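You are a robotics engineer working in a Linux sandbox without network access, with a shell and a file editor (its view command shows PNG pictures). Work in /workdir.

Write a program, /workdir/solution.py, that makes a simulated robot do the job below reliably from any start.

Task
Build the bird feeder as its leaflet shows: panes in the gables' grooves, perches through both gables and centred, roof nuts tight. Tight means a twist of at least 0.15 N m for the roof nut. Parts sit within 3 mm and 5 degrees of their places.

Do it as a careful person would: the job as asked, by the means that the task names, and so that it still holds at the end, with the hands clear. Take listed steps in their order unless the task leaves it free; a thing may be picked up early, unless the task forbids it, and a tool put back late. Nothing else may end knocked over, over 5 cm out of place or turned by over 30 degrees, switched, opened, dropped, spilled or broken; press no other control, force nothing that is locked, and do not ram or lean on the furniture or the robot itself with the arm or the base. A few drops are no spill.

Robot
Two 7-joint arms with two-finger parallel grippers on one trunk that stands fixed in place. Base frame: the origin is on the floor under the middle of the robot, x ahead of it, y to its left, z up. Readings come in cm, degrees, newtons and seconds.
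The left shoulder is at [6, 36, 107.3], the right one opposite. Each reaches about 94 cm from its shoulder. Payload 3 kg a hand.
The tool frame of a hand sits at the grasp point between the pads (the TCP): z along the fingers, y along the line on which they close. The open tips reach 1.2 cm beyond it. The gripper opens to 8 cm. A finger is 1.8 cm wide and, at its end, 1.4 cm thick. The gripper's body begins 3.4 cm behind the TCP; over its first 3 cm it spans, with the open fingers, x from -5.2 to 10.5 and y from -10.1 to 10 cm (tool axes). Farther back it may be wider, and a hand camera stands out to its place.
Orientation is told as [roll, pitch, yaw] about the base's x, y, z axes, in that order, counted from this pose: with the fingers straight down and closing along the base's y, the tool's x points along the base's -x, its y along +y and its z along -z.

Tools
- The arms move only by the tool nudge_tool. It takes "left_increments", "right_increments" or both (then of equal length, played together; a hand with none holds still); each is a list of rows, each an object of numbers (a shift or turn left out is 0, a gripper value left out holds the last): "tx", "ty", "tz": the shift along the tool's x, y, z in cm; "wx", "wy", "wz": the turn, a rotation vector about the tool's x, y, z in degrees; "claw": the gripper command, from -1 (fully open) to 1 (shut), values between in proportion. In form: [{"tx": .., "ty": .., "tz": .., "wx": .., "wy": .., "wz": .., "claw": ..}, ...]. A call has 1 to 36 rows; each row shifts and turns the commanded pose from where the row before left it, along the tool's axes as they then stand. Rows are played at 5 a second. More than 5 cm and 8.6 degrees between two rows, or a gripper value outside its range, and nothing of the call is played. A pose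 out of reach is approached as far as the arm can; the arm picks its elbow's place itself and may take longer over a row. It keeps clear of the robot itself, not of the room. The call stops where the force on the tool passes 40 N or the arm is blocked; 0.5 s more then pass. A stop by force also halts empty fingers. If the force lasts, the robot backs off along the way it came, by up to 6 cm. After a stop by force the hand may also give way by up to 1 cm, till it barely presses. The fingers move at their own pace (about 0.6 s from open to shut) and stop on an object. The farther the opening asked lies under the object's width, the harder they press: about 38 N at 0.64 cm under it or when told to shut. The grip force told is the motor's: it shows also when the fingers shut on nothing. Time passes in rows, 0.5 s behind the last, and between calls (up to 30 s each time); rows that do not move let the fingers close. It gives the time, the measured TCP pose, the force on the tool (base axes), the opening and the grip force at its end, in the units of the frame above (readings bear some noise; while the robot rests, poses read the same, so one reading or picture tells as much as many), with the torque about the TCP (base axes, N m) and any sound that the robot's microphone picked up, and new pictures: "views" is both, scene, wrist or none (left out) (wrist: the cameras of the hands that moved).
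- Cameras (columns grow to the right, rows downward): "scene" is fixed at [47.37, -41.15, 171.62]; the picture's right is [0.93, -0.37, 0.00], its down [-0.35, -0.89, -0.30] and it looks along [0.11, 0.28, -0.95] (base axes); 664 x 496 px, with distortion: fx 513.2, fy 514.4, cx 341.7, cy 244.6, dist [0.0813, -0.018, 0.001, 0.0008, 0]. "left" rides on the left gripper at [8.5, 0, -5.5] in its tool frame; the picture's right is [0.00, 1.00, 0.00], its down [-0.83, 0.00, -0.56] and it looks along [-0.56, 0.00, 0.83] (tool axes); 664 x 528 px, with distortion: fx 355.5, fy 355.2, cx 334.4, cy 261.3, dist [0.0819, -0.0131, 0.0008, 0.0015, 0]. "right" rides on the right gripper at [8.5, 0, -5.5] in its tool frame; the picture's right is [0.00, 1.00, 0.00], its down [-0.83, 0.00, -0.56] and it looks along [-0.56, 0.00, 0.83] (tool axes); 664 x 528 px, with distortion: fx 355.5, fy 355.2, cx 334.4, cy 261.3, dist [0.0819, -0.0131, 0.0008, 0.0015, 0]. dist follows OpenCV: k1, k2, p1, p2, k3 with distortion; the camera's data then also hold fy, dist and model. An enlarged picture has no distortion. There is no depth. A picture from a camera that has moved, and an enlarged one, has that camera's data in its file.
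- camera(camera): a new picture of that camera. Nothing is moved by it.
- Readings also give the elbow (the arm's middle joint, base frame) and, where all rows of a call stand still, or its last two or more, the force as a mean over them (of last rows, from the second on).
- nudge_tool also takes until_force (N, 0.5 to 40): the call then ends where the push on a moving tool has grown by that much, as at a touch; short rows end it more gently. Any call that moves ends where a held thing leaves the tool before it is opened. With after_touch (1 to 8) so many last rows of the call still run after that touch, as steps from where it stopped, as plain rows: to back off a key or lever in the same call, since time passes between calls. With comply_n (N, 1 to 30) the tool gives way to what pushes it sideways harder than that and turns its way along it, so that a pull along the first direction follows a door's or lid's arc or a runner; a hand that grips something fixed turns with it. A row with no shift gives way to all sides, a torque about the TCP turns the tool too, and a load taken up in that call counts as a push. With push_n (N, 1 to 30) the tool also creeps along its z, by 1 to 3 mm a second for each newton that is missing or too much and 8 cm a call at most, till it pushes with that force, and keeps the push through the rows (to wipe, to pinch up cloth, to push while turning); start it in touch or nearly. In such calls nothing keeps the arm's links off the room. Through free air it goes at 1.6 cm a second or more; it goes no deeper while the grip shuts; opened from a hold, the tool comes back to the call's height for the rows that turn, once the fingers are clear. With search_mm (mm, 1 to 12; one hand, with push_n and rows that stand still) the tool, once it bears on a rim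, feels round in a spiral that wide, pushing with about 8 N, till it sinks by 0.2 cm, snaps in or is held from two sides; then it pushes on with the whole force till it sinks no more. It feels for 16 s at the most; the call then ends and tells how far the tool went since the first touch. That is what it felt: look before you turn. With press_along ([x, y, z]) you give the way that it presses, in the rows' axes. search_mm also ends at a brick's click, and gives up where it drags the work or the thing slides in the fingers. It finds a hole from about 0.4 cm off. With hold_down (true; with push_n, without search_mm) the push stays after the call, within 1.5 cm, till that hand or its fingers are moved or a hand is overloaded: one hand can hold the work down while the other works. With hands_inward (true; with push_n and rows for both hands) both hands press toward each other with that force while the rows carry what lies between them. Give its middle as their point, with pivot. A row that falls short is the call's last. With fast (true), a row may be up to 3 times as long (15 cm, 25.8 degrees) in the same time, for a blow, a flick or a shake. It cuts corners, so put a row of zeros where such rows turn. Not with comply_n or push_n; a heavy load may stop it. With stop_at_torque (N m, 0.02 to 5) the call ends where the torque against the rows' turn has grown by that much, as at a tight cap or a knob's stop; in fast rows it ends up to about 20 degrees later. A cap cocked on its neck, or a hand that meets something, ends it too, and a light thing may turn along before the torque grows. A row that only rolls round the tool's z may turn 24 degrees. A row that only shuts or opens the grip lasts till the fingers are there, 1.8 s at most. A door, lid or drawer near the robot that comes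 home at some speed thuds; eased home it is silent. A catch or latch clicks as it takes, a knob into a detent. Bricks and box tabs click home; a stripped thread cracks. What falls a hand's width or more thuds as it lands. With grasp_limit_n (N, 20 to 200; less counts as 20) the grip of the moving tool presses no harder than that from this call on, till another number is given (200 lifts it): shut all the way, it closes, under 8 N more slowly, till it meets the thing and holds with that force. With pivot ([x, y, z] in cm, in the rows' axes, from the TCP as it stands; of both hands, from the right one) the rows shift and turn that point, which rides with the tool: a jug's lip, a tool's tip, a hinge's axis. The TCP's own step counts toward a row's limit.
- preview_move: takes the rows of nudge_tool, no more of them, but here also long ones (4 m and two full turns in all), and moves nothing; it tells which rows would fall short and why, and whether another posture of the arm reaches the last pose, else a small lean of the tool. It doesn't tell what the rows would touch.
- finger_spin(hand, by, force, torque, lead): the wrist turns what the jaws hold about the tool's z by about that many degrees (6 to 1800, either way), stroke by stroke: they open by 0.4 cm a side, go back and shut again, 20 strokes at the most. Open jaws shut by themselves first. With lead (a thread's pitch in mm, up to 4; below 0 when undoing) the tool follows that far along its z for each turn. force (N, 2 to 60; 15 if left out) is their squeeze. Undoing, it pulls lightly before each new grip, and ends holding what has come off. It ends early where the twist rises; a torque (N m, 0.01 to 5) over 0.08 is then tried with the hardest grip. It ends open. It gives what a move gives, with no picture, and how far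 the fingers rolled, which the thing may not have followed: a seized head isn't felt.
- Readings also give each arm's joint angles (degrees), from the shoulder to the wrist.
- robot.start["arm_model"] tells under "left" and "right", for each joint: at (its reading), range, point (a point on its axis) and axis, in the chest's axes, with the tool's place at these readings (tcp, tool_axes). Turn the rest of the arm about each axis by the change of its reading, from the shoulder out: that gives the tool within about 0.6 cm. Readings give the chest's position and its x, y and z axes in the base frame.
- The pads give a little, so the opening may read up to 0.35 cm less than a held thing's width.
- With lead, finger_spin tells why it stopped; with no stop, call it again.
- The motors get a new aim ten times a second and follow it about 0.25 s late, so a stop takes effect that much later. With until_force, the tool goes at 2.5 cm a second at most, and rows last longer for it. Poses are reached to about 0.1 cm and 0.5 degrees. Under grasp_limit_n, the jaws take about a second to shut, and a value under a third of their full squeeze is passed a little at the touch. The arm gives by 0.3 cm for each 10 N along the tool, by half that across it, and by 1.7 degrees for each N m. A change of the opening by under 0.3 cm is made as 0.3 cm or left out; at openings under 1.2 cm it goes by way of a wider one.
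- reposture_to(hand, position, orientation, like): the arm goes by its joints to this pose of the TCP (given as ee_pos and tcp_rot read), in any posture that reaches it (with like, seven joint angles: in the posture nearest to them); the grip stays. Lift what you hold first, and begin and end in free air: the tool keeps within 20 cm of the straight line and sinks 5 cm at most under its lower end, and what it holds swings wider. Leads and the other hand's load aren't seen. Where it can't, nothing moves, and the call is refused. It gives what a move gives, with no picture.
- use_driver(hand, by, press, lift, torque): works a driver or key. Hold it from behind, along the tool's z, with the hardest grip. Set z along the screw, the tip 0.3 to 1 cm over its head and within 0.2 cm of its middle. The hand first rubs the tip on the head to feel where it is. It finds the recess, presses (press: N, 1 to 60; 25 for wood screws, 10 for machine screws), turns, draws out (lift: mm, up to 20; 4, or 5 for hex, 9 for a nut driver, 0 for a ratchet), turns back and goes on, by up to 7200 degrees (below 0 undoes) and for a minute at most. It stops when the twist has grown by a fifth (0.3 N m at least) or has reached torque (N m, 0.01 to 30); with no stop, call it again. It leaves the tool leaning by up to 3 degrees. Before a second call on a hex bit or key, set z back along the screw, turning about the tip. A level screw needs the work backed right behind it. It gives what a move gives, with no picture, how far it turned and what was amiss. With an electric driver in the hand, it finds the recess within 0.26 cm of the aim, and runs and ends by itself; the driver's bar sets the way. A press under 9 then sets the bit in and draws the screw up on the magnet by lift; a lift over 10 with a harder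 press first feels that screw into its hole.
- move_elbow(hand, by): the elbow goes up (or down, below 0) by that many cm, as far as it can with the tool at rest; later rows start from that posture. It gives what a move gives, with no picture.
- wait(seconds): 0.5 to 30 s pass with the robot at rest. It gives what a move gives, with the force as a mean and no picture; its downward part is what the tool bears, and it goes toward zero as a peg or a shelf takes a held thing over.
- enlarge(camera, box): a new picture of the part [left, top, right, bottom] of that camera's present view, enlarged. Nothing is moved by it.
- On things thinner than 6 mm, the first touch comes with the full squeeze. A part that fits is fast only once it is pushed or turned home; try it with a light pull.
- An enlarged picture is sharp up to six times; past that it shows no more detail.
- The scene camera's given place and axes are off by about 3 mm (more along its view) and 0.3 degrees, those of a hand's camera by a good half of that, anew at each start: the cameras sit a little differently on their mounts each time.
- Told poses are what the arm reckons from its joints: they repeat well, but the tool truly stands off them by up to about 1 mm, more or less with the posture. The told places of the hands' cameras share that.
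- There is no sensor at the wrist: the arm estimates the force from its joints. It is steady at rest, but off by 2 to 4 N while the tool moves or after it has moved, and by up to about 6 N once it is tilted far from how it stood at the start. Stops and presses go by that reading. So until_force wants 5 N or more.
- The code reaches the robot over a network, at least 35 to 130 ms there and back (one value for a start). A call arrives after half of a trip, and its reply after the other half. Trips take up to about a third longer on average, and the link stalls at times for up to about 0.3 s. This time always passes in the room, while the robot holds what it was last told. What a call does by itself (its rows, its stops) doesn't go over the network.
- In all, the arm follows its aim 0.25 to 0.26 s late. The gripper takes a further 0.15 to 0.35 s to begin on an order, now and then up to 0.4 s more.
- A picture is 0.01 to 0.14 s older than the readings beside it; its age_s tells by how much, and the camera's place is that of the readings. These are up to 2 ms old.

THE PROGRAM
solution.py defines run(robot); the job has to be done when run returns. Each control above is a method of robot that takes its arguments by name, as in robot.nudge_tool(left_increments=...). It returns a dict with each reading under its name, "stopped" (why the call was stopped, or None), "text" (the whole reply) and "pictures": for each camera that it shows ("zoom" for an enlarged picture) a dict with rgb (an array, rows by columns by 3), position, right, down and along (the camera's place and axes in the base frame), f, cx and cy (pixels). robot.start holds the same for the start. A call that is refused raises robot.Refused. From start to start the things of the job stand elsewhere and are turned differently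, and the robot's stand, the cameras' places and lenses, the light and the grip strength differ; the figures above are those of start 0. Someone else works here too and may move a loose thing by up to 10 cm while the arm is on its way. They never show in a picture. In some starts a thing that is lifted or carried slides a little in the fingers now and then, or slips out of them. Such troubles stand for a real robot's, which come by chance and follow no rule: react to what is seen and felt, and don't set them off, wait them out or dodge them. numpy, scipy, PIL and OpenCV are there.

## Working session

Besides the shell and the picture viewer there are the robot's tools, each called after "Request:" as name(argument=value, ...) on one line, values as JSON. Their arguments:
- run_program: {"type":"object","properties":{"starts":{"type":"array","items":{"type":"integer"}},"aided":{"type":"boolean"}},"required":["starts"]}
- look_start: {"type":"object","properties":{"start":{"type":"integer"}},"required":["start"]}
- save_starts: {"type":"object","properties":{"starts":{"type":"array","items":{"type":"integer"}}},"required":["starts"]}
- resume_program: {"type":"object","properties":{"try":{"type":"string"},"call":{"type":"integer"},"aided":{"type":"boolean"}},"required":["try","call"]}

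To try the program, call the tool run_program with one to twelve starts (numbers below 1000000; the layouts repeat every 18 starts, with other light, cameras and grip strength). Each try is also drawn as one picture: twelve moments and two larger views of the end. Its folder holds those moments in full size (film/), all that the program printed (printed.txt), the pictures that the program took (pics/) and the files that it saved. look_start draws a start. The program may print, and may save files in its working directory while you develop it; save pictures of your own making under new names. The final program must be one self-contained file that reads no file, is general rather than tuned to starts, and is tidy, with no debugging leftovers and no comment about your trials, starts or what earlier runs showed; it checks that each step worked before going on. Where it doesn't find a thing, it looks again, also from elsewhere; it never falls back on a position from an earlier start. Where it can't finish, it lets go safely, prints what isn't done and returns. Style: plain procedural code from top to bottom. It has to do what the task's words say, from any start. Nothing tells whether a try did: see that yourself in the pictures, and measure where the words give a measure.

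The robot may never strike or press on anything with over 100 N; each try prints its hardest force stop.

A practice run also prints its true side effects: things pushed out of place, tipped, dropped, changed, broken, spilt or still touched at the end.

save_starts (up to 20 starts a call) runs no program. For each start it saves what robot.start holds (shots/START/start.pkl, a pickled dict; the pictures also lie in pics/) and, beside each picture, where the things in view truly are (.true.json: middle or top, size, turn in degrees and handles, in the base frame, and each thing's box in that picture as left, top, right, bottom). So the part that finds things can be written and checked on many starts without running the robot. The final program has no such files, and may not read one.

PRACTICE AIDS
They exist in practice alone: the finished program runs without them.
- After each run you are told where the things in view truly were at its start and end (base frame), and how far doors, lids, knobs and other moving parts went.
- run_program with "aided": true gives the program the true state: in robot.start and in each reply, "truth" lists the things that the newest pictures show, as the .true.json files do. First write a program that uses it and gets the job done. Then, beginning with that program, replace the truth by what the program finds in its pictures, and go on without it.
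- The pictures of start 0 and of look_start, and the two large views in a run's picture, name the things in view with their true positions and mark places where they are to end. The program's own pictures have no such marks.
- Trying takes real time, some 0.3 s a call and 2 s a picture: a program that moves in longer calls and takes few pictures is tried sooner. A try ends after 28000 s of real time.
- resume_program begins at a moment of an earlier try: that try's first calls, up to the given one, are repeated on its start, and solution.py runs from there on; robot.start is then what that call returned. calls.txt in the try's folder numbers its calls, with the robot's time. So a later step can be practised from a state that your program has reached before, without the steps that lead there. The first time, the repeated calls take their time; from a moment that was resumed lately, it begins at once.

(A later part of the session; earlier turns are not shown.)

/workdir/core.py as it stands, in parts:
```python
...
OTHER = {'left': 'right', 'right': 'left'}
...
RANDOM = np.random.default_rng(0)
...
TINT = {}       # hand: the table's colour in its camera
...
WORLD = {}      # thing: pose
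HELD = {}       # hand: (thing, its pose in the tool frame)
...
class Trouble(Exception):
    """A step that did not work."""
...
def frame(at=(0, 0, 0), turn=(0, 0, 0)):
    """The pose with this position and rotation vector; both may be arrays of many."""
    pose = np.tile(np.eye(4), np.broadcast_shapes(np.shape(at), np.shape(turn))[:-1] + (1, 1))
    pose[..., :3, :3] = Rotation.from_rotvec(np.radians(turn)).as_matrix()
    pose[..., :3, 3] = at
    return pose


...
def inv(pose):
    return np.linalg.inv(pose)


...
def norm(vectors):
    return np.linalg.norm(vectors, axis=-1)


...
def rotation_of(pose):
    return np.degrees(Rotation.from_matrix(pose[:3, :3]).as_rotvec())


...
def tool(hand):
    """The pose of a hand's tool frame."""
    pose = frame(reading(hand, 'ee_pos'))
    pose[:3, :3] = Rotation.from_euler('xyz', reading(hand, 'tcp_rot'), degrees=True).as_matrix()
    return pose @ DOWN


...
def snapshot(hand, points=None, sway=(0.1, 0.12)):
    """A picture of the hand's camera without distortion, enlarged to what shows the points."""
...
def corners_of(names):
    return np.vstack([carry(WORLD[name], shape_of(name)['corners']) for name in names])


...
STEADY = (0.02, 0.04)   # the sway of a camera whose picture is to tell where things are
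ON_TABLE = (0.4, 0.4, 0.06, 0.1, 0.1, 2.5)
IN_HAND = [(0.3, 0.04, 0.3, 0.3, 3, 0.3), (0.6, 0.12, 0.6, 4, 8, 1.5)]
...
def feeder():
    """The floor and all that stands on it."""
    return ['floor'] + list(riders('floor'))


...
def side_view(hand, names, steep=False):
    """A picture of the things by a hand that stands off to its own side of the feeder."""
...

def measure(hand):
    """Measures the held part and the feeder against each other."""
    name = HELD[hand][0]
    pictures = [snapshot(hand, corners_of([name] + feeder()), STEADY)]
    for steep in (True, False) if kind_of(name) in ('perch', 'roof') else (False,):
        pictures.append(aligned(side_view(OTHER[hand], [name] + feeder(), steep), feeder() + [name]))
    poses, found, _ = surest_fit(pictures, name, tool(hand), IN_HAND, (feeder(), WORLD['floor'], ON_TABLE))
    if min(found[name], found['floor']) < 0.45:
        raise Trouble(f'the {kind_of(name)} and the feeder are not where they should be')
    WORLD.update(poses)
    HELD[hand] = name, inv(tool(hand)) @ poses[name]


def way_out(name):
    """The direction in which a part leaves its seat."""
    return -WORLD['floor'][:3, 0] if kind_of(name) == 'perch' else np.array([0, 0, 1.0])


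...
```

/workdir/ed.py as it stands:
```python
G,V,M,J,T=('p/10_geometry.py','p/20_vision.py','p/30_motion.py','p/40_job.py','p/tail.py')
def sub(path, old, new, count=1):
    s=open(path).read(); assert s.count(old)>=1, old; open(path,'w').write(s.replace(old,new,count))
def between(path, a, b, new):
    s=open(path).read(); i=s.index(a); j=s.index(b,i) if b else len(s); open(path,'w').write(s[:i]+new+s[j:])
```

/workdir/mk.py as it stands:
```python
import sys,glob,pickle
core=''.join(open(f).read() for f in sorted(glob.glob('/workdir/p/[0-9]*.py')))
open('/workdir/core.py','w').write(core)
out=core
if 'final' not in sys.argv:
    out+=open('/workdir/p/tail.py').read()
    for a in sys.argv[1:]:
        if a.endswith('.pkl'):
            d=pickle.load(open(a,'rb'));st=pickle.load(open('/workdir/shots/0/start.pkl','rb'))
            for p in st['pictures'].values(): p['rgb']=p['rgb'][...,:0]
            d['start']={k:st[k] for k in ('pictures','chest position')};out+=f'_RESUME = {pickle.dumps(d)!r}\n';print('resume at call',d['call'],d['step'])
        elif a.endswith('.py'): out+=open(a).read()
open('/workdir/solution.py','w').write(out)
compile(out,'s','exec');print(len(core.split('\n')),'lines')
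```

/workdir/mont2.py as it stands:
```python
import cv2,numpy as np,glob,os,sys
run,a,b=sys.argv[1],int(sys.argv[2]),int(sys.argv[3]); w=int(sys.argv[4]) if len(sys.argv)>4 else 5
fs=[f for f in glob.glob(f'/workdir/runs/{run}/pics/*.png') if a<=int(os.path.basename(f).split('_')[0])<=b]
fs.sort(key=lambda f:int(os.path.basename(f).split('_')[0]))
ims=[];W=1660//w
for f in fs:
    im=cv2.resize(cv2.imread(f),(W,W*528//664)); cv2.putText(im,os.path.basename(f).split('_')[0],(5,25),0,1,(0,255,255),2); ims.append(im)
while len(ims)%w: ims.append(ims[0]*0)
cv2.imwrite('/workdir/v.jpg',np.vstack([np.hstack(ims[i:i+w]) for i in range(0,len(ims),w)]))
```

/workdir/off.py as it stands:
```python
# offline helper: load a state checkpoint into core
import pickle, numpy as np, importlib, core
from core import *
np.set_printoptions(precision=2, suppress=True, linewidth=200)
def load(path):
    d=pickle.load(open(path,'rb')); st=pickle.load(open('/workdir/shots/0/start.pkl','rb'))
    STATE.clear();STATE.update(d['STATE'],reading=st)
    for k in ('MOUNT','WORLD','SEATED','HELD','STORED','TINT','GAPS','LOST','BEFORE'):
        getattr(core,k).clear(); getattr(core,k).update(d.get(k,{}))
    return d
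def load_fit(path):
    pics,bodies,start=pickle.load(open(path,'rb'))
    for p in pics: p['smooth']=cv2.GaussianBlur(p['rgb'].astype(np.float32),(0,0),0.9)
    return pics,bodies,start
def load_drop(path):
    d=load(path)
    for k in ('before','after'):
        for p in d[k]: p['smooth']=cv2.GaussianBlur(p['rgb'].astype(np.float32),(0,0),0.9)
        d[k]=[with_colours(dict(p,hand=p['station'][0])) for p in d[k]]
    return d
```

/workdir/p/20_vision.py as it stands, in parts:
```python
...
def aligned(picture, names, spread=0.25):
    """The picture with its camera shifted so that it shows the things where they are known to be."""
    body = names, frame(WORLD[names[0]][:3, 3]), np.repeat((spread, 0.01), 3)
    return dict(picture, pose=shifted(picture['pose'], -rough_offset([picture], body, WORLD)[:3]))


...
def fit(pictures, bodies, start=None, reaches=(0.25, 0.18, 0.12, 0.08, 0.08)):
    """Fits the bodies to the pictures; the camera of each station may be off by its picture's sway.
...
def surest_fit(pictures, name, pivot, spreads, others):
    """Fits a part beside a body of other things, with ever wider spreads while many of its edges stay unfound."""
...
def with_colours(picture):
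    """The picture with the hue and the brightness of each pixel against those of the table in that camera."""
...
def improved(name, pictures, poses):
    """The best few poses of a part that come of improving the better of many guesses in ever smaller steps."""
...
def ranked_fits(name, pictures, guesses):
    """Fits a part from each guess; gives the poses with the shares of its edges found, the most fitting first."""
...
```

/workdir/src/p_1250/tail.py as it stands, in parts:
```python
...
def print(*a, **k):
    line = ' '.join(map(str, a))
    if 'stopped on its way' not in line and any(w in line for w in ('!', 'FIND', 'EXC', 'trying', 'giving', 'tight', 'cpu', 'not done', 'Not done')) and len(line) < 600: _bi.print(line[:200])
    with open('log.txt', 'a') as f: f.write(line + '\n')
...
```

```bash
cd /workdir && sed -n 38,80p runs/055_start140/log.txt | cut -c1-260
```

```text
[153s c58]   fit7 floor q0.94 d[-0.01  0.04  0.  ] [ 0.07 -0.08  0.29] sway 0.08/0.32
[153s c58] mount left [-0.06 -0.05  0.09] [-0.07  0.23 -0.22]
[181s c67]   fit8 floor q0.94 d[-0.    0.02 -0.01] [ 0.05  0.   -0.42] sway 0.06/0.26
[181s c67] mount right [ 0.03 -0.05  0.35] [ 0.14 -0.06  0.21]
[181s c67] == ramp
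[195s c70]   elbow left [-16.  23.  52.  85. -11.  90.  36.] [24. 16.  1. 85.  5. 90. 25.]
[202s c73]   elbow right [-124.   -7.  122.  102.    5.   87.   -4.] [ -5.   4.   5. 102.  -0.  86.   0.]
[202s c74] take ramp right cost 23.8 grip [-1.45  0.    1.65] lean/yaw [-0. -8. -0.] 90.0 stretch/q7 [  48.5 -102. ]
[213s c77]   fit9 ramp q1.00 d[-0.01 -0.07  0.03] [ 0.02  0.01 -0.07] sway 0.01/0.01
[227s c84]   took ramp gap 3.33 30.6
[236s c88]   fit10 ramp q0.49 d[-0.11 -0.    0.12] [-0.26  0.04  0.43] | floor q0.95 d[-0.01  0.03 -0.  ] [ 0.08  0.03 -0.03] sway 0.00/0.03 0.13/0.20
[236s c88]   fit11 ramp q0.92 d[-0.1  -0.12  0.06] [-6.34 -0.08  0.53] | floor q0.95 d[-0.01  0.03 -0.03] [ 0.07  0.06 -0.07] sway 0.02/0.03 0.18/0.20
[244s c93]   fit12 ramp q0.90 d[-0.01  0.01  0.01] [-0.01  0.09 -0.08] | floor q0.95 d[ 0.01 -0.   -0.02] [ 0.02 -0.02 -0.03] sway 0.00/0.03 0.10/0.22
[244s c93]   fit13 ramp q0.90 d[-0.01  0.01  0.01] [-0.    0.09 -0.09] | floor q0.95 d[ 0.01 -0.   -0.02] [ 0.02 -0.02 -0.03] sway 0.00/0.03 0.10/0.22
[247s c94]   ! stopped in row 5 (right hand): the held thing left the tool; t ['heard: thud'] ([59.69, -16.21, 92.64], 0.0, 'ramp')
[262s c96]   slid: left -0.04 F [-2.9, 0.6, 1.8] off [-0.03  0.    6.76] q [  -7.   26.   26.  124.   -9.   31. -156.] pred -171
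the ramp is not in the hand; trying again
[280s c103]   elbow right [-31.   5.  32. 101.  -2.  87.   2.] [ -4.   4.   4. 101.  -0.  87.  -0.]
[280s c104]   cand ramp [(0.54, array([ 58.5, -13.5])), (0.46, array([ 58. , -18.5])), (0.54, array([ 57. , -13.5])), (0.5, array([ 60. , -13.5]))]
[280s c104]   best014 ramp share 0.89 [ 58.14 -16.58  75.5 ] z [-0.01 -0.44 -0.9 ] y [-0.   -0.9   0.44] low 0.29 others [0.92 0.72 0.   0.   0.   0.   0.   0.   0.15 0.   0.12 0.   0.13]
[306s c112]   best015 ramp share 0.96 [ 58.14 -16.01  77.01] z [ 0. -0.  1.] y [0.01 1.   0.  ] low 1.99 others [0.82 0.81 0.  ]
[306s c112]   best016 ramp share 0.97 [ 58.15 -16.01  77.  ] z [ 0. -0.  1.] y [0.01 1.   0.  ] low 1.98 others [0.96 0.62 0.46]
[306s c112] FIND ramp [ 63.99 -42.98] -> (array([ 58.14, -16.03]), 0)
[306s c112]   other ways ramp 0 9.4s
[306s c112]   other ways ramp 0 9.6s
[306s c112]   other ways ramp 19 1.7s
[306s c112]   other ways ramp 18 1.7s
[306s c112]   other ways ramp 15 1.5s
[306s c112]   other ways ramp 20 1.8s
[306s c112]   other ways ramp 19 1.7s
[306s c112]   other ways ramp 15 1.8s
[306s c112]   other ways ramp 15 2.3s
[306s c112]   other ways ramp 15 1.6s
[306s c112]   other ways ramp 13 1.4s
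[306s c112]   other ways ramp 13 1.3s
[306s c112]   other ways ramp 12 1.3s
[306s c112]   other ways ramp 18 1.5s
[306s c112]   other ways ramp 12 1.0s
[306s c112]   other ways ramp 13 1.5s
[306s c112]   other ways ramp 6 2.1s
[306s c112]   other ways ramp 6 2.4s
[306s c112]   other ways nut 1 24 0.5s
[306s c112] take nut 1 right cost 0.2 grip [0.  0.  1.9] lean/yaw [-0. -0. -0.] -40.0 stretch/q7 [41.  47.1]
```

```bash
cd /workdir && grep -n "off goal" runs/055_start143/log.txt | head -3; awk 'NR>=85 && NR<=125' runs/055_start143/log.txt | cut -c1-420
```

```text
30:[86s c27]   ! off goal right [ 67.4 -10.   90.3] [ 0. -0.  0.] 90.0 by [0.66 0.46] joints [  5.  33.  20.  99. -14.  50. -58.] pred [ 58.  23. -67.]
108:[610s c221]   ! off goal left [69.79 -5.9  86.41] [ 0. -0.  0.] -90.0 by [0.92 0.38] joints [ 26.  54.  12.  67. -11.  60. -52.] pred [ 68. -33. -57.]
111:[615s c222]   ! off goal left [ 60.   8. 114.] [ 0. 12.  0.] 0.0 by [0.94 0.5 ] joints [24. 16.  2. 86.  4. 89. 25.] pred [ 63. -26.  25.]
[466s c164]   fit23 nut 2 q0.89 d[-0.04 -0.04  0.02] [-0.   -0.01 -0.03] sway 0.01/0.00
[466s c164]   put [ 69. -26.  74.] [  0.   0. -20.]
[466s c164] take fence 1 left cost 5.2 grip [0.  0.  3.8] lean/yaw [-0. -0. -0.] -88.0 stretch/q7 [ 52.2 -58.9]
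[474s c167]   fit24 fence 1 q1.00 d[-0.04 -0.04  0.01] [-0.01 -0.    0.14] sway 0.00/0.00
[482s c171]   took fence 1 gap 0.51 29.8
[492s c175]   fit25 fence 1 q0.98 d[0.01 0.   0.06] [ 0.18  0.17 -0.28] | floor q0.98 d[-0.   -0.02  0.02] [ 0.06 -0.06  0.11] sway 0.02/0.03 0.09/0.13
[502s c179]   slid: left -0.02 F [0.5, 0.8, 7.7] off [-0.05 -0.02 -0.02] q [  38.   49.   -2.   88.    3.   43. -146.] pred -144
[512s c184]   fit26 floor q0.97 d[ 0.08  0.06 -0.01] [-0.02 -0.01 -0.07] sway 0.08/0.18 0.04/0.16
[512s c184]   fit27 fence 1 q0.99 d[ 0.02  0.   -0.01] [ 0.17 -0.01  0.29] | floor q0.93 d[-0.03 -0.02 -0.  ] [ 0.   -0.   -0.01] sway 0.13/0.12 0.07/0.12
[512s c184]   seat fence 1 [-0.01 -0.02 -0.01] [ 0.18 -0.01  0.3 ]
[512s c184] == fence 2
[522s c188] take fence 2 left cost 5.8 grip [0.  0.  3.8] lean/yaw [-0. -0. -0.] -88.0 stretch/q7 [ 55.8 -60.8]
[534s c191]   fit28 fence 2 q1.00 d[-0.03 -0.01  0.01] [-0.01 -0.    0.12] sway 0.00/0.00
[545s c197]   took fence 2 gap 0.51 30.0
[556s c201]   fit29 fence 2 q0.99 d[ 0.03 -0.01 -0.01] [ 0.2   0.09 -0.28] | floor q0.97 d[-0.08  0.03 -0.03] [ 0.07 -0.01  0.04] sway 0.01/0.02 0.07/0.11
[564s c204]   slid: left 0.02 F [0.8, 1.0, 5.4] off [-0.04  0.05  0.02] q [  34.   61.   11.   67.  -11.   53. -134.] pred -139
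[573s c209]   fit30 floor q0.95 d[ 0.09  0.03 -0.01] [-0.04 -0.04 -0.01] sway 0.05/0.24 0.02/0.20
[573s c209]   fit31 fence 2 q0.98 d[ 0.02  0.   -0.  ] [-0.12  0.    0.06] | floor q0.96 d[-0.04  0.02 -0.  ] [-0.   -0.   -0.02] sway 0.12/0.18 0.09/0.14
[573s c209]   seat fence 2 [-0.03  0.02 -0.  ] [-0.12 -0.    0.08]
[573s c209] == gable 1
[584s c213] take gable 1 left cost 1.8 grip [3.9 0.  9.2] lean/yaw [ 0. -0.  0.] -88.0 stretch/q7 [ 66.8 -68.8]
[596s c216]   fit32 gable 1 q0.95 d[-0.09 -0.04 -0.01] [-0.01 -0.01 -0.03] sway 0.00/0.00
[604s c220]   took gable 1 gap 1.17 30.1
[610s c221]   ! off goal left [69.79 -5.9  86.41] [ 0. -0.  0.] -90.0 by [0.92 0.38] joints [ 26.  54.  12.  67. -11.  60. -52.] pred [ 68. -33. -57.]
t: 609.5 left_ee_pos: [69.94, -6.03, 87.3] left_tcp_rot: [0.4, 0.0, -90.0] left_force: [-1.1, 1.0, 15.5] left_mean force: [-1.03, 1.49, 15.43] left_wrist_torque: [-0.12, 0.28, 0.01] left_finger_gap: 1.17 left_grasp_force: 29.9 left_joint angles: [25.8, 53.5, 11.7, 66.7, -11.0, 60.4, -51.8] left_elbow: [32.49, 21.28, 119.6] right_ee_pos: [44.02, -56.04, 106.13] right_tcp_rot: [0.2, 0.3, 30.1] right_force: [-2.0, -0.7,
the left hand did not get to its goal; trying again
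[615s c222]   ! off goal left [ 60.   8. 114.] [ 0. 12.  0.] 0.0 by [0.94 0.5 ] joints [24. 16.  2. 86.  4. 89. 25.] pred [ 63. -26.  25.]
t: 615.1 left_ee_pos: [59.98, 8.09, 113.06] left_tcp_rot: [0.2, 12.3, -0.3] left_force: [1.6, 0.1, -1.4] left_mean force: [1.48, 0.05, -1.37] left_wrist_torque: [-0.1, 0.13, 0.0] left_finger_gap: 1.17 left_grasp_force: 29.2 left_joint angles: [23.8, 16.4, 2.1, 86.2, 4.5, 88.6, 25.1] left_elbow: [21.3, 28.9, 135.3] right_ee_pos: [44.05, -56.05, 106.11] right_tcp_rot: [0.2, 0.4, 30.1] right_force: [-1.4, -0.4, 0.6] rig
[627s c227]   ! off goal left [69.82 -5.88 86.4 ] [ 0. -0.  0.] -90.0 by [0.9  0.63] joints [ 25.  54.  13.  67. -12.  60. -51.] pred [ 68. -33. -57.]
t: 627.3 left_ee_pos: [70.08, -5.83, 87.26] left_tcp_rot: [0.4, -0.2, -89.6] left_force: [-1.1, 4.1, 12.7] left_mean force: [-1.37, 4.41, 12.87] left_wrist_torque: [-0.22, 0.16, 0.05] left_finger_gap: 1.17 left_grasp_force: 30.3 left_joint angles: [25.0, 53.6, 12.6, 66.8, -11.7, 60.3, -51.3] left_elbow: [32.61, 21.61, 119.6] right_ee_pos: [43.96, -56.06, 106.01] right_tcp_rot: [0.3, -0.1, 30.3] right_force: [-1.6, 1.
the left hand did not get to its goal; trying again
[633s c228]   ! off goal left [ 60.   8. 114.] [ 0. 12.  0.] 0.0 by [0.67 0.18] joints [23. 17.  3. 86.  4. 89. 26.] pred [ 63. -26.  25.]
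t: 632.9 left_ee_pos: [60.08, 7.96, 113.34] left_tcp_rot: [0.1, 12.1, -0.1] left_force: [0.6, 0.3, -1.1] left_mean force: [0.58, 0.47, -1.04] left_wrist_torque: [-0.11, 0.1, 0.0] left_finger_gap: 1.17 left_grasp_force: 30.2 left_joint angles: [23.0, 16.6, 3.1, 85.6, 4.3, 88.9, 25.5] left_elbow: [21.41, 28.99, 135.19] right_ee_pos: [44.0, -56.06, 105.98] right_tcp_rot: [0.3, -0.1, 30.3] right_force: [-1.4, 1.6, -0.8] 
[645s c233]   ! off goal left [69.79 -5.9  86.41] [ 0. -0.  0.] -90.0 by [0.81 0.38] joints [ 26.  53.  12.  67. -10.  60. -52.] pred [ 68. -33. -57.]
t: 645.2 left_ee_pos: [69.8, -5.97, 87.21] left_tcp_rot: [0.1, -0.2, -90.4] left_force: [0.4, 1.4, 12.4] left_mean force: [0.24, 1.63, 12.5] left_wrist_torque: [-0.01, 0.19, 0.06] left_finger_gap: 1.17 left_grasp_force: 30.2 left_joint angles: [25.8, 53.3, 11.6, 67.2, -10.5, 60.3, -52.4] left_elbow: [32.49, 21.4, 119.68] right_ee_pos: [44.08, -56.11, 105.95] right_tcp_rot: [0.1, 0.2, 30.0] right_force: [-1.0, -1.8, -
the left hand did not get to its goal; trying again
[651s c234]   ! off goal left [ 60.   8. 114.] [ 0. 12.  0.] 0.0 by [0.72 0.2 ] joints [24. 16.  2. 86.  5. 89. 25.] pred [ 63. -26.  25.]
t: 651.0 left_ee_pos: [60.0, 7.94, 113.28] left_tcp_rot: [0.0, 12.2, 0.0] left_force: [2.0, -0.5, -1.3] left_mean force: [2.1, -0.39, -1.31] left_wrist_torque: [-0.02, 0.19, -0.05] left_finger_gap: 1.17 left_grasp_force: 29.6 left_joint angles: [24.2, 16.5, 1.8, 85.8, 4.8, 88.8, 25.4] left_elbow: [21.32, 28.88, 135.28] right_ee_pos: [44.11, -56.11, 105.93] right_tcp_rot: [0.2, 0.2, 30.0] right_force: [-1.6, -0.3, -0.
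[663s c239]   ! off goal left [69.8  -5.89 86.41] [ 0. -0.  0.] -90.0 by [0.73 0.34] joints [ 25.  54.  12.  67. -12.  61. -51.] pred [ 68. -33. -57.]
t: 663.3 left_ee_pos: [69.89, -5.86, 87.13] left_tcp_rot: [0.2, 0.2, -89.9] left_force: [1.3, 2.8, 12.3] left_mean force: [1.19, 3.26, 12.41] left_wrist_torque: [-0.17, 0.31, 0.0] left_finger_gap: 1.17 left_grasp_force: 30.4 left_joint angles: [25.3, 53.7, 12.4, 66.7, -11.7, 60.7, -51.4] left_elbow: [32.59, 21.49, 119.5] right_ee_pos: [44.0, -55.98, 106.03] right_tcp_rot: [0.3, 0.1, 29.8] right_force: [-1.5, 1.1, -1.
the left hand did not get to its goal; trying again
```

```bash
cd /workdir && grep -v "^t: \|off goal\|did not get" runs/055_start143/log.txt | sed -n 106,125p | cut -c1-260; echo; grep -n "off goal" runs/054_start132/log.txt | cut -c1-200 | head -5;  grep -A14 -m1 "off goal left" runs/054_start132/log.txt | grep -v "^t: " | cut -c1-250; sed -n 95,300p p/10_geometry.py
```

```text
[811s c290]   fit34 gable 1 q0.76 d[ 1.19 -0.03  1.47] [0.54 4.17 0.25] | floor q0.96 d[-0.05 -0.04 -0.02] [-0.07 -0.06  0.1 ] sway 0.01/0.04 0.12/0.20
[818s c295]   fit35 gable 1 q0.92 d[0.24 0.02 0.19] [-0.19  0.97 -0.36] | floor q0.97 d[ 0. -0.  0.] [-0.   -0.05  0.02] sway 0.02/0.05 0.14/0.22
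[827s c299]   slid: left -0.01 F [1.3, 2.6, 5.0] off [-0.04  0.05 -0.01] q [ 24.  54.  14.  69.  -9.  55. -53.] pred -60
[834s c304]   fit36 floor q0.92 d[ 0.08  0.03 -0.  ] [ 0.04 -0.01 -0.09] sway 0.03/0.17 0.02/0.19
[834s c304]   fit37 gable 1 q0.89 d[-0.04  0.02  0.  ] [0.02 0.01 0.06] | floor q0.93 d[-0.02  0.01 -0.  ] [ 0.   -0.   -0.02] sway 0.10/0.17 0.13/0.17
[834s c304]   seat gable 1 [-0.04  0.    0.01] [0.02 0.01 0.08]
[834s c304] == gable 2
[845s c308] take gable 2 left cost 10.3 grip [3.9 0.  9.2] lean/yaw [-20.  -1.  -0.] 92.0 stretch/q7 [70.6 95.5]
[856s c311]   fit38 gable 2 q0.92 d[-0.14 -0.14 -0.  ] [-0.01 -0.03  0.03] sway 0.00/0.00
[869s c318]   took gable 2 gap 1.17 29.8
[884s c323]   fit39 gable 2 q0.87 d[ 0.02  0.01 -0.01] [ 0.03 -0.38 -0.19] | floor q0.89 d[-0.05  0.05  0.02] [ 0.05 -0.02  0.1 ] sway 0.03/0.02 0.17/0.14
[884s c323]   fit40 gable 2 q0.86 d[ 0.01  0.02 -0.01] [ 0.03 -0.53 -0.22] | floor q0.89 d[-0.04  0.05  0.02] [ 0.05 -0.03  0.1 ] sway 0.03/0.02 0.17/0.14
[892s c326]   slid: left 0.03 F [2.1, 3.0, 5.5] off [-0.01 -0.02  0.04] q [ 34.  57.  23.  66. -33.  79. -28.] pred -36
[900s c331]   fit41 floor q0.88 d[ 0.09 -0.   -0.02] [-0.03 -0.03  0.08] sway 0.03/0.19 0.02/0.15
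[900s c331]   fit42 gable 2 q0.76 d[ 0.01 -0.02  0.01] [-0.05 -0.21  0.14] | floor q0.86 d[-0.01 -0.   -0.  ] [-0.   -0.01 -0.09] sway 0.11/0.17 0.10/0.15
[900s c331]   seat gable 2 [ 0.02 -0.01  0.02] [-0.06 -0.21  0.22]
[900s c331] == pane 1
[912s c335] take pane 1 left cost 1.0 grip [0.  0.  6.4] lean/yaw [-0.  0.  0.] -88.0 stretch/q7 [ 59.5 -62.8]
[923s c338]   fit43 pane 1 q0.84 d[-0.12 -0.07  0.06] [-0.01 -0.08  0.23] sway 0.02/0.01
[936s c345]   took pane 1 gap 0.27 29.7

78:[459s c173]   ! off goal left [64.72 -9.89 86.4 ] [0. 0. 0.] -90.0 by [0.96 0.3 ] joints [ 32.  49.   9.  74.  -8.  57. -48.] pred [ 66. -38. -52.]
81:[464s c174]   ! off goal left [ 60.   8. 114.] [ 0. 12.  0.] 0.0 by [0.89 0.8 ] joints [28. 17. -3. 86.  6. 89. 25.] pred [ 63. -26.  25.]
83:[476s c179]   ! off goal left [64.75 -9.91 86.4 ] [0. 0. 0.] -90.0 by [0.88 0.44] joints [ 32.  49.   8.  74.  -7.  57. -48.] pred [ 66. -38. -52.]
86:[481s c180]   ! off goal left [ 60.   8. 114.] [ 0. 12.  0.] 0.0 by [0.68 0.59] joints [28. 17. -3. 85.  6. 89. 24.] pred [ 63. -26.  25.]
88:[494s c185]   ! off goal left [64.72 -9.89 86.4 ] [0. 0. 0.] -90.0 by [0.64 0.65] joints [ 32.  49.   8.  75.  -7.  56. -48.] pred [ 66. -38. -52.]
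[459s c173]   ! off goal left [64.72 -9.89 86.4 ] [0. 0. 0.] -90.0 by [0.96 0.3 ] joints [ 32.  49.   9.  74.  -8.  57. -48.] pred [ 66. -38. -52.]
the left hand did not get to its goal; trying again
[464s c174]   ! off goal left [ 60.   8. 114.] [ 0. 12.  0.] 0.0 by [0.89 0.8 ] joints [28. 17. -3. 86.  6. 89. 25.] pred [ 63. -26.  25.]
[476s c179]   ! off goal left [64.75 -9.91 86.4 ] [0. 0. 0.] -90.0 by [0.88 0.44] joints [ 32.  49.   8.  74.  -7.  57. -48.] pred [ 66. -38. -52.]
the left hand did not get to its goal; trying again
[481s c180]   ! off goal left [ 60.   8. 114.] [ 0. 12.  0.] 0.0 by [0.68 0.59] joints [28. 17. -3. 85.  6. 89. 24.] pred [ 63. -26.  25.]
[494s c185]   ! off goal left [64.72 -9.89 86.4 ] [0. 0. 0.] -90.0 by [0.64 0.65] joints [ 32.  49.   8.  75.  -7.  56. -48.] pred [ 66. -38. -52.]
the left hand did not get to its goal; trying again
[514s c194]   fit24 gable 1 q0.70 d[ 0.55 -0.05  1.13] [0.14 2.65 0.35] | floor q0.95 d[-0.01  0.11  0.  ] [-0.03  0.1   0.04] sway 0.01/0.02 0.05/0.09
[514s c194]   fit25 gable 1 q0.76 d[ 0.79 -0.04  1.5 ] [0.33 1.07 0.2 ] | floor q0.95 d[-0.03  0.11 -0.  ] [-0.02  0.08  0.05] sway 0.00/0.01 0.05/0.12

DOWN = frame(turn=(0, 180, 0))      # fingers straight down
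HALF_TURN = frame(turn=(0, 0, 180))


# ---------------------------------------------------------------- shapes
# An edge sample is a row of: point, direction, and the signed radius by which a round thing's outline
# stands off its axis. A solid is the list of corners of a convex piece.

def line(a, b, radius=0.0, end_radius=None):
    a, b = np.array(a, float), np.array(b, float)
    count = max(3, int(norm(b - a) / 0.35))
    part = (np.arange(count)[:, None] + 1) / (count + 1)
    radii = radius + part * (0 if end_radius is None else end_radius - radius)
    return np.hstack([a + (b - a) * part, np.tile(unit(b - a), (count, 1)), radii])


def outline(corners):
    return np.vstack([line(a, b) for a, b in zip(corners, corners[1:] + corners[:1])])


def oblong(x0, x1, y0, y1, z):
    return outline([(x0, y0, z), (x1, y0, z), (x1, y1, z), (x0, y1, z)])


def ring(centre, axis, radius, count=20):
    angle = np.linspace(0, 2 * np.pi, count, endpoint=False)[:, None]
    u, v = np.eye(3)[(axis + 1) % 3], np.eye(3)[(axis + 2) % 3]
    return np.hstack([centre + radius * (np.cos(angle) * u + np.sin(angle) * v),
                      np.cos(angle) * v - np.sin(angle) * u, 0 * angle])


def round_sides(a, b, radius, end_radius=None):
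    end_radius = radius if end_radius is None else end_radius
    return np.vstack([line(a, b, radius, end_radius), line(a, b, -radius, -end_radius)])


def cylinder(a, b, radius):
    axis = int(np.argmax(np.abs(np.subtract(b, a))))
    return np.vstack([ring(a, axis, radius, 10)[:, :3], ring(b, axis, radius, 10)[:, :3]])


def prism(profile, axis, half):
    """The corners of a profile that is drawn out along an axis, one face after the other."""
    return np.array([np.insert(np.array(p, float), axis, end) for end in (-half, half) for p in profile])


def block(x0, x1, y0, y1, z0, z1):
    return prism([(y0, z0), (y1, z0), (y1, z1), (y0, z1)], 0, (x1 - x0) / 2) + ((x0 + x1) / 2, 0, 0)


def prism_edges(corners):
    near, far = (list(face) for face in np.split(corners, 2))
    return np.vstack([outline(near), outline(far)] + [line(a, b) for a, b in zip(near, far)])


def mirrored(half):
    return half + [(-a, b) for a, b in half[::-1]]


def surface(corners, step=0.6):
    """Points all over a convex solid."""
    points = []
    for a, b, c in corners[ConvexHull(corners).simplices]:
        count = int(max(norm(b - a), norm(c - a), norm(c - b)) / step * 2) + 1
        i, j = np.triu_indices(count + 1)
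        points.append(a + np.outer(i, b - a) / count + np.outer(count - j, c - a) / count)
    points = np.vstack(points)
    return np.vstack([corners, points[np.unique(np.round(points / step), axis=0, return_index=True)[1]]])


def faces(corners):
    """The planes that bound a convex solid."""
    return np.unique(np.round(ConvexHull(corners).equations, 5), axis=0)


def shape(edges, solids):
    corners = np.vstack(solids)
    return {'edges': np.vstack(edges), 'corners': corners, 'middle': (corners.min(axis=0) + corners.max(axis=0)) / 2,
            'faces': [faces(s) for s in solids], 'hull': faces(corners),
            'cloud': np.vstack([surface(s) for s in solids])}


def floor_shape():
    solids = [block(-8.5, 8.5, -5.7, 5.7, 0, 2)]
    edges = [prism_edges(solids[0])]
    for s in (-1, 1):
        edges += [oblong(6.15 * s, 7.45 * s, -4.05, 4.05, 2), oblong(-5.55, 5.55, 4.25 * s, 4.95 * s, 2),
                  round_sides((ROD_X * s, 0, 2), (ROD_X * s, 0, ROD_TOP - 0.1), 0.3),
                  ring((ROD_X * s, 0, ROD_TOP), 2, 0.2, 10)]
        solids.append(cylinder((ROD_X * s, 0, 2), (ROD_X * s, 0, ROD_TOP - 0.1), 0.29))
    return shape(edges, solids)


def ramp_shape():
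    solid = prism(mirrored([(1.7, 0), (1.7, 1), (0.6, 2)]), 0, 6)
    return shape([prism_edges(solid)] + [ring((x, 0, 2), 2, 0.38) for x in (-ROD_X, ROD_X)], [solid])


def fence_shape():
    solid = block(-5.5, 5.5, -0.3, 0.3, 0.08, 3.2)
    return shape([prism_edges(solid)], [solid])


def gable_shape():
    ear = [(5.2, 1.1), (7, 1.5), (7.5, 2.1), (7.5, 3.7), (7, 4.3), (5.2, 4.7)]
    edges = [prism_edges(prism(mirrored([(4, 0.08), (4, 1.1)] + ear + [(5.2, 9.55), (0.8, 11.9)]), 1, 0.6))]
    solids = [prism(mirrored([(5.2, 1.1), (5.2, 9.55), (0.8, 11.9)]), 1, 0.6), block(-4, 4, -0.6, 0.6, 0.08, 1.1)]
    for s in (-1, 1):
        solids.append(prism([(s * x, z) for x, z in ear], 1, 0.6))
        edges += [ring((6.4 * s, y, 2.9), 1, 0.53) for y in (-0.6, 0.6)]
        edges += [line((x * s, 0.6, 3.5), (x * s, 0.6, 10)) for x in (2.4, 2.8)]
    return shape(edges, solids)


def pane_shape():
    solid = prism(mirrored([(6.4, 0), (6.6, 0.28), (6.6, 7)]), 1, 0.15)
    stripes = [line((-5.8, y, z), (5.8, y, z))[::2] for y in (-0.16, 0.16) for z in (5.9, 6.23)]
    return shape([prism_edges(solid)] + stripes, [solid])


def perch_shape():
    edges = [round_sides((-9, 0, 0), (9, 0, 0), 0.45)]
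    solid = [cylinder((-9, 0, 0), (9, 0, 0), 0.44), cylinder((-9.5, 0, 0), (9.5, 0, 0), 0.29)]
    for s in (-1, 1):
        edges += [round_sides((9 * s, 0, 0), (9.5 * s, 0, 0), 0.45, 0.3), ring((9.5 * s, 0, 0), 0, 0.3)]
    return shape(edges, [np.vstack(solid)])


def roof_shape():
    half = [(0.9, 3.17), (7.06, 0), (7.38, 0.48), (0.9, 3.96), (0.9, 5.2)]
    solids = [block(-9.5, 9.5, -0.9, 0.9, 3.17, 5.2)]
    solids += [prism([(s * y, z) for y, z in half[:4]], 0, 9.5) for s in (-1, 1)]
    holes = [ring((x, 0, 5.2), 2, 0.38) for x in (-ROD_X, ROD_X)]
    return shape([prism_edges(prism(mirrored(half), 0, 9.5))] + holes, solids)


def bar_shape():
    solids = [block(-5.5, 5.5, -0.8, 0.8, 0, 0.8), cylinder((-1.1, 0, 3.7), (1.1, 0, 3.7), 0.3)]
    edges = [prism_edges(solids[0])]
    for s in (-1, 1):
        edges += [ring((ROD_X * s, 0, 0.8), 2, 0.39), round_sides((1.1 * s, 0, 0.9), (1.1 * s, 0, 2.8), 0.3)]
        solids.append(cylinder((1.1 * s, 0, 0.8), (1.1 * s, 0, 3.7), 0.29))
    return shape(edges, solids)


def nut_shape():
    edges = [ring((0, 0, 1.9), 2, 1.05, 48), ring((0, 0, 1.9), 2, 0.335), ring((0, 0, 0.6), 2, 1.1, 24),
             ring((0, 0, 0), 2, 0.73), round_sides((0, 0, 0.6), (0, 0, 1.8), 1.1),
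             round_sides((0, 0, 0), (0, 0, 0.6), 0.73)]
    return shape(edges, [cylinder((0, 0, 0.6), (0, 0, 1.9), 1.08), cylinder((0, 0, 0), (0, 0, 0.6), 0.72)])


def rack_shape():
    solids = [block(-13.95, 13.95, -6, 6, 0, 0.6)]
    edges = [prism_edges(solids[0])]
    for (name, x), s in itertools.product(RACK_SLOTS.items(), (-1, 1)):
        half, top = {'fence': (0.37, 1.7), 'pane': (0.2, 3.1), 'gable': (0.68, 1.7)}[name.split()[0]]
        solids.append(block(x + s * half, x + s * (half + 0.55), -3.52, 3.52, 0.6, top))
        edges.append(oblong(x + s * half, x + s * (half + 0.55), -3.52, 3.52, top)[::2])
    return shape(edges, solids)


def rest_shape():
    solids = [block(x - 0.6, x + 0.6, y0, y1, 0, 1.7) for x in (-6, 6)
              for y0, y1 in ((-3.4, -2.6), (-1.6, 1.6), (2.6, 3.4))] + [block(-5.4, 5.4, -0.6, 0.6, 0, 0.5)]
    return shape([prism_edges(s) for s in solids], solids)


ROD_X, ROD_TOP = 4.4, 16.57
RACK_SLOTS = {'fence 1': -12.42, 'fence 2': -8.22, 'pane 1': -3.71, 'pane 2': 0.92, 'gable 1': 6.36, 'gable 2': 12.3}
SHAPES = {'floor': floor_shape(), 'ramp': ramp_shape(), 'fence': fence_shape(), 'gable': gable_shape(),
          'pane': pane_shape(), 'perch': perch_shape(), 'roof': roof_shape(), 'bar': bar_shape(),
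          'nut': nut_shape(), 'rack': rack_shape(), 'rest': rest_shape()}


def kind_of(name):
    return name.split()[0]


def shape_of(name):
    return SHAPES[kind_of(name)]


def cloud_of(name, pose):
    """Points all over a thing."""
    return carry(pose, shape_of(name)['cloud'])


def middle_of(name, pose):
    """A level frame at the middle of a thing."""
    return frame(carry(pose, shape_of(name)['middle'][None])[..., 0, :])


def lowest(name, pose):
    """The height of a thing's lowest corner over the table."""
    return carry(pose, shape_of(name)['corners'])[..., 2].min(axis=-1) - TABLE


def at_rest(name, pose):
    """The pose with a round part turned to keep its y level, and laid on the table exactly if it nearly lies there."""
    axis = {'perch': 0, 'nut': 2}.get(kind_of(name))
    if axis is not None and abs(pose[2, axis]) < 0.97:
        spin = np.arctan2(-pose[2, 1], pose[2, 2]) if axis == 0 else np.arctan2(pose[2, 1], pose[2, 0])
        pose = pose @ frame(turn=np.degrees(spin) * np.eye(3)[axis])
    down = min(shape_of(name)['hull'][:, :3] @ pose[:3, :3].T, key=lambda normal: normal[2])
```

```bash
cd /workdir && python mont2.py 055_start144 7 15 2; python -c "
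import cv2;print(cv2.imread('/workdir/v.jpg').shape)"
```

```text
(660, 1660, 3)
```

View /workdir/runs/055_start144/fit009.jpg

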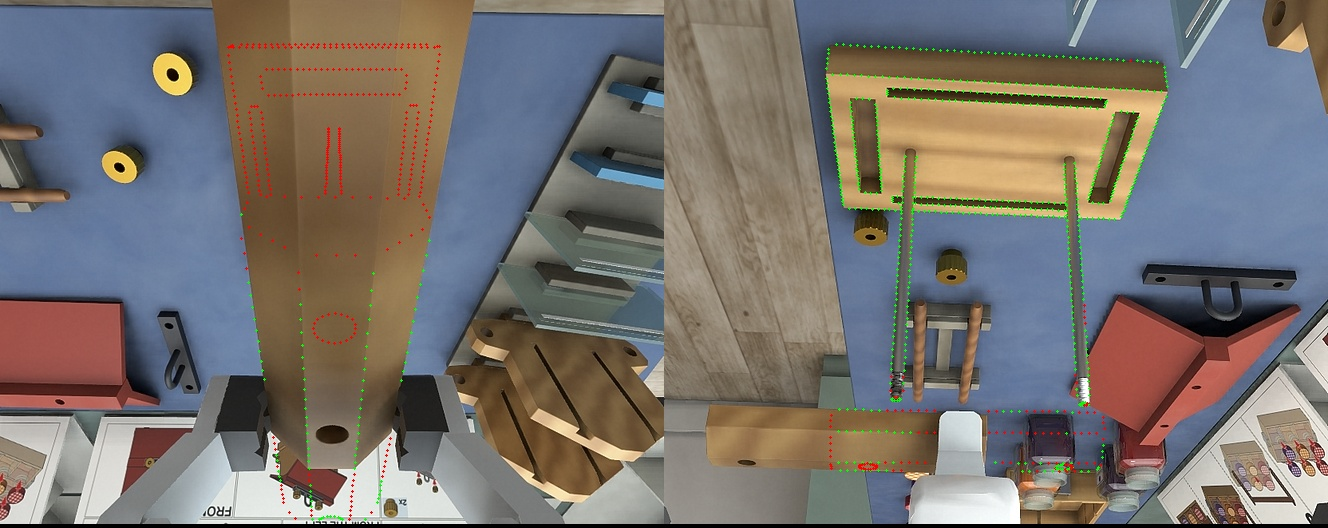

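```bash
cd /workdir && cat > t40.py <<'EOF'
import re,glob,collections,numpy as np
R=collections.defaultdict(list)
for f in sorted(glob.glob('runs/05[0-5]*/log.txt')):
    L=open(f).read().split('\n'); cur=None
    groups=collections.OrderedDict()
    held=False
    for l in L:
        if ' took ' in l: held=True
        if 'slid:' in l: held=False
        m=re.match(r'\[(\d+)s c(\d+)\]\s+fit(\d+) (\w+)( \d)? q([\d.]+) d\[(.*?)\] \[(.*?)\] \| floor q([\d.]+)',l)
        if m and held: groups.setdefault((m[2],m[4]),[]).append((float(m[6]),float(m[9]),np.array(m[7].split(),float),np.array(m[8].split(),float),m[3]))
    for (c,k),g in groups.items():
        b=max(g,key=lambda e:e[0]); R[k].append((b[0],b[1],f[5:17],b[4],b[2],b[3]))
np.set_printoptions(precision=2,suppress=True)
for k,v in R.items():
    s=np.array([e[0] for e in v]); print(k,len(s),np.percentile(s,[0,2,5,25,50]),'floor',np.percentile([e[1] for e in v],[0,5,50]))
    for e in sorted(v,key=lambda e:e[0])[:5]: print('   ',*e)
    for e in v:
        if np.linalg.norm(e[4])>0.7 or np.linalg.norm(e[5])>5: print('   big',*e)
EOF
python t40.py
```

```text
ramp 48 [0.46 0.54 0.67 0.92 0.93] floor [0.66 0.83 0.95]
    0.46 0.66 055_start144 9 [ 0.97  0.02 -0.01] [0.18 1.51 1.12]
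    0.54 0.78 055_start144 12 [ 0.54  0.   -0.  ] [-0.03 -0.09 -0.11]
    0.56 0.68 055_start144 11 [0.58 0.02 0.  ] [ 0.2  -0.44  0.33]
    0.88 0.93 054_start130 13 [0.01 0.   0.02] [ 0.05 -0.05 -0.02]
    0.9 0.96 054_start134 9 [-0.05 -0.15 -0.01] [-7.04 -0.09 -0.01]
   big 0.93 0.94 052_start116 9 [-0.04 -0.13  0.1 ] [-7.28 -0.42  0.81]
   big 0.9 0.96 054_start134 9 [-0.05 -0.15 -0.01] [-7.04 -0.09 -0.01]
   big 0.92 0.95 055_start140 11 [-0.1  -0.12  0.06] [-6.34 -0.08  0.53]
   big 0.46 0.66 055_start144 9 [ 0.97  0.02 -0.01] [0.18 1.51 1.12]
fence 85 [0.86 0.91 0.94 0.98 0.99] floor [0.9  0.93 0.97]
    0.86 0.93 052_start113 20 [-0.03  0.01 -0.01] [-0.    0.21  0.05]
    0.9 0.93 050_start106 19 [-0.06  0.    0.03] [-0.9  -0.24  0.3 ]
    0.92 0.94 052_start124 14 [-0.02 -0.01  0.39] [-0.05  0.05  0.06]
    0.92 0.98 054_start126 18 [ 0.01 -0.02 -0.01] [ 0.28  0.35 -0.05]
    0.94 0.96 050_start105 21 [ 0.01  0.02 -0.06] [0.25 0.26 0.09]
gable 80 [0.76 0.77 0.84 0.88 0.9 ] floor [0.82 0.86 0.95]
    0.76 0.95 054_start132 25 [ 0.79 -0.04  1.5 ] [0.33 1.07 0.2 ]
    0.76 0.96 055_start143 34 [ 1.19 -0.03  1.47] [0.54 4.17 0.25]
    0.77 0.94 054_start127 49 [-0.54  0.08  1.15] [ 0.67 -1.76 -1.17]
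    0.81 0.91 054_start130 31 [-0.07  0.   -0.09] [ 0.01 -0.25  0.03]
    0.84 0.9 052_start116 34 [ 0.02 -0.05 -0.08] [ 0.04 -0.79  0.01]
   big 0.77 0.94 054_start127 49 [-0.54  0.08  1.15] [ 0.67 -1.76 -1.17]
   big 0.76 0.95 054_start132 25 [ 0.79 -0.04  1.5 ] [0.33 1.07 0.2 ]
   big 0.76 0.96 055_start143 34 [ 1.19 -0.03  1.47] [0.54 4.17 0.25]
pane 80 [0.68 0.68 0.7  0.73 0.76] floor [0.58 0.69 0.84]
    0.68 0.88 053_start178 32 [-0.04  0.01  0.08] [-0.39  0.09 -0.14]
    0.68 0.75 054_start132 48 [ 0.09 -0.    0.01] [ 0.54 -1.1   0.08]
    0.68 0.75 055_start139 46 [0.09 0.01 0.04] [-0.06  0.08  0.15]
    0.7 0.62 050_start105 39 [0.01 0.01 0.08] [0.26 0.05 0.15]
    0.7 0.8 050_start110 47 [-0.05 -0.01  0.12] [0.4  0.08 0.06]
   big 0.72 0.88 054_start128 41 [-0.06 -0.01  1.42] [-0.29  0.13 -0.2 ]
perch 84 [0.68 0.83 0.86 0.9  0.92] floor [0.71 0.73 0.78]
    0.68 0.74 054_start127 86 [-0.03  0.    0.  ] [0.   0.12 0.06]
    0.82 0.79 054_start135 54 [-0.02 -0.01 -0.12] [0.25 0.02 0.09]
    0.84 0.75 050_start109 47 [ 0.1   0.   -0.16] [-0.    0.27 -0.02]
    0.85 0.72 050_start105 56 [-0.03 -0.   -0.07] [ 0.   -0.01 -0.07]
    0.86 0.73 050_start109 49 [ 0.01 -0.01 -0.01] [0.01 0.06 0.05]
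   big 0.89 0.78 050_start110 52 [0.04 0.02 0.13] [-0.02 -7.19 -0.13]
   big 0.91 0.75 052_start113 61 [-0.22  0.04  0.29] [-0.03 10.19 -0.15]
roof 44 [0.63 0.72 0.74 0.75 0.76] floor [0.63 0.68 0.75]
    0.63 0.74 054_start132 78 [0.08 0.03 0.6 ] [-0.07 -0.06  0.19]
    0.73 0.73 054_start129 76 [-0.04  0.01  0.01] [-0.11 -0.03 -0.04]
    0.74 0.71 050_start109 76 [-0.02  0.01 -0.03] [ 0.01 -0.02 -0.01]
    0.74 0.76 052_start116 75 [-0.01 -0.   -0.01] [-0.29 -0.03  0.1 ]
    0.74 0.75 055_start138 68 [ 0.01  0.   -0.06] [-0.04 -0.11 -0.04]
bar 38 [0.82 0.85 0.86 0.93 0.96] floor [0.7  0.79 0.88]
    0.82 0.7 054_start132 85 [0.06 0.   0.18] [-0.7  -0.12  0.11]
    0.86 0.84 054_start136 74 [ 0.07 -0.    0.04] [-0.26  0.17  0.1 ]
    0.86 0.89 055_start139 90 [ 0.03 -0.    0.  ] [ 0.01 -0.08 -0.05]
    0.89 0.82 052_start115 69 [-0.03 -0.   -0.06] [ 0.25  0.08 -0.03]
    0.89 0.9 055_start139 89 [ 0.08 -0.02  0.06] [-1.95  0.39 -0.39]
nut 72 [0.8  0.83 0.84 0.85 0.87] floor [0.62 0.72 0.84]
    0.8 0.83 055_start147 82 [-0.01  0.01 -0.01] [ 0.01 -0.64  0.  ]
    0.82 0.71 055_start149 77 [-0.09  0.01  0.03] [-0.01 -1.02 -0.  ]
    0.84 0.82 052_start111 78 [ 0.06 -0.01 -0.04] [-0.01 -0.39  0.  ]
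    0.84 0.88 052_start111 91 [ 0.01  0.02 -0.06] [-0.07 -0.46 -0.  ]
    0.84 0.75 052_start115 73 [-0.08  0.01  0.03] [ 0.01 -0.72 -0.  ]
```

```bash
cd /workdir && cat > e3.py <<'EOF'
from ed import *
between(J, "def measure(hand):", "def way_out(name):", '''def search_in_hand(hand, pictures):
    """Finds a held part wherever the fingers may have got hold of it; gives the share of its edges that is seen."""
    (name, thought), pictures = HELD[hand], [with_colours(picture) for picture in pictures]
    shifts, turns = RANDOM.normal(size=(2, 6000, 3))
    shifts *= np.repeat([(0.5, 0.2, 0.4), (4, 0.2, 0.8)], 3000, axis=0)
    guesses = tool(hand) @ frame(shifts, turns * (6, 18, 4)) @ thought
    WORLD.pop(name)
    pose, share = ranked_fits(name, pictures, [tool(hand) @ thought] + improved(name, pictures, guesses))[0]
    if share > 0.5:
        HELD[hand] = name, inv(tool(hand)) @ pose
    WORLD[name] = tool(hand) @ HELD[hand][1]
    return share


def measure(hand):
    """Measures the held part and the feeder against each other."""
    name = HELD[hand][0]
    pictures = [snapshot(hand, corners_of([name] + feeder()), STEADY)]
    for steep in (True, False) if kind_of(name) in ('perch', 'roof') else (False,):
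        pictures.append(aligned(side_view(OTHER[hand], [name] + feeder(), steep), feeder() + [name]))
    poses, found, _ = surest_fit(pictures, name, tool(hand), IN_HAND, (feeder(), WORLD['floor'], ON_TABLE))
    if found[name] < (0.66 if kind_of(name) in ('pane', 'roof') else 0.78):
        search_in_hand(hand, pictures)
        again = surest_fit(pictures, name, tool(hand), IN_HAND, (feeder(), WORLD['floor'], ON_TABLE))
        poses, found, _ = again if again[1][name] > found[name] else (poses, found, _)
    if min(found[name], found['floor']) < 0.5:
        raise Trouble(f'the {kind_of(name)} and the feeder are not where they should be')
    WORLD.update(poses)
    HELD[hand] = name, inv(tool(hand)) @ poses[name]


''')
EOF
python e3.py && python mk.py && cat > t41.py <<'EOF'
from off import *
import glob,re,sys,time
def setup(path):
    pics,bodies,start=load_fit(path)
    name=bodies[0][0][0]; T=bodies[0][1]; hand=pics[0]['hand']
    d=pickle.load(open(path.rsplit('/',1)[0]+'/state_ramp.pkl','rb'))
    TINT.clear();TINT.update(d['TINT']);WORLD.clear();WORLD.update(start)
    core.tool=lambda h:T
    HELD.clear();HELD[hand]=name,inv(T)@start[name]
    return pics,bodies,name,T,hand
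def attempt(pics,bodies,name,T,hand):
    poses,found,_=surest_fit(pics,name,T,IN_HAND,bodies[1]); s1=found[name]
    t=time.time(); sh=search_in_hand(hand,pics); t=time.time()-t
    again=surest_fit(pics,name,T,IN_HAND,bodies[1])
    return s1,sh,again[1][name],again[1]['floor'],again[0][name],t
if __name__=='__main__':
  for n in (8,10,14,22):
    a=setup(f'runs/055_start144/fit{n:03d}.pkl'); th=WORLD[a[2]]
    r=attempt(*a); d=inv(th)@r[4]
    print(n,np.array(r[:4]),d[:3,3],rotation_of(d),round(r[5],1))
EOF
python t41.py
```

```text
2189 lines
8 [0.47 0.94 0.94 0.98] [-6.26  0.11  0.05] [-0.11 -0.09 -1.49] 3.1
10 [0.54 0.96 0.96 0.98] [-5.23  0.04 -0.08] [ 0.1  -1.74 -0.3 ] 3.3
14 [0.29 0.45 0.35 0.65] [-0.32  0.17  0.93] [-1.17 24.43 -1.75] 3.1
22 [0.22 0.83 0.85 0.98] [-5.35 -0.13  3.15] [ 2.1  25.94 12.31] 3.1
```

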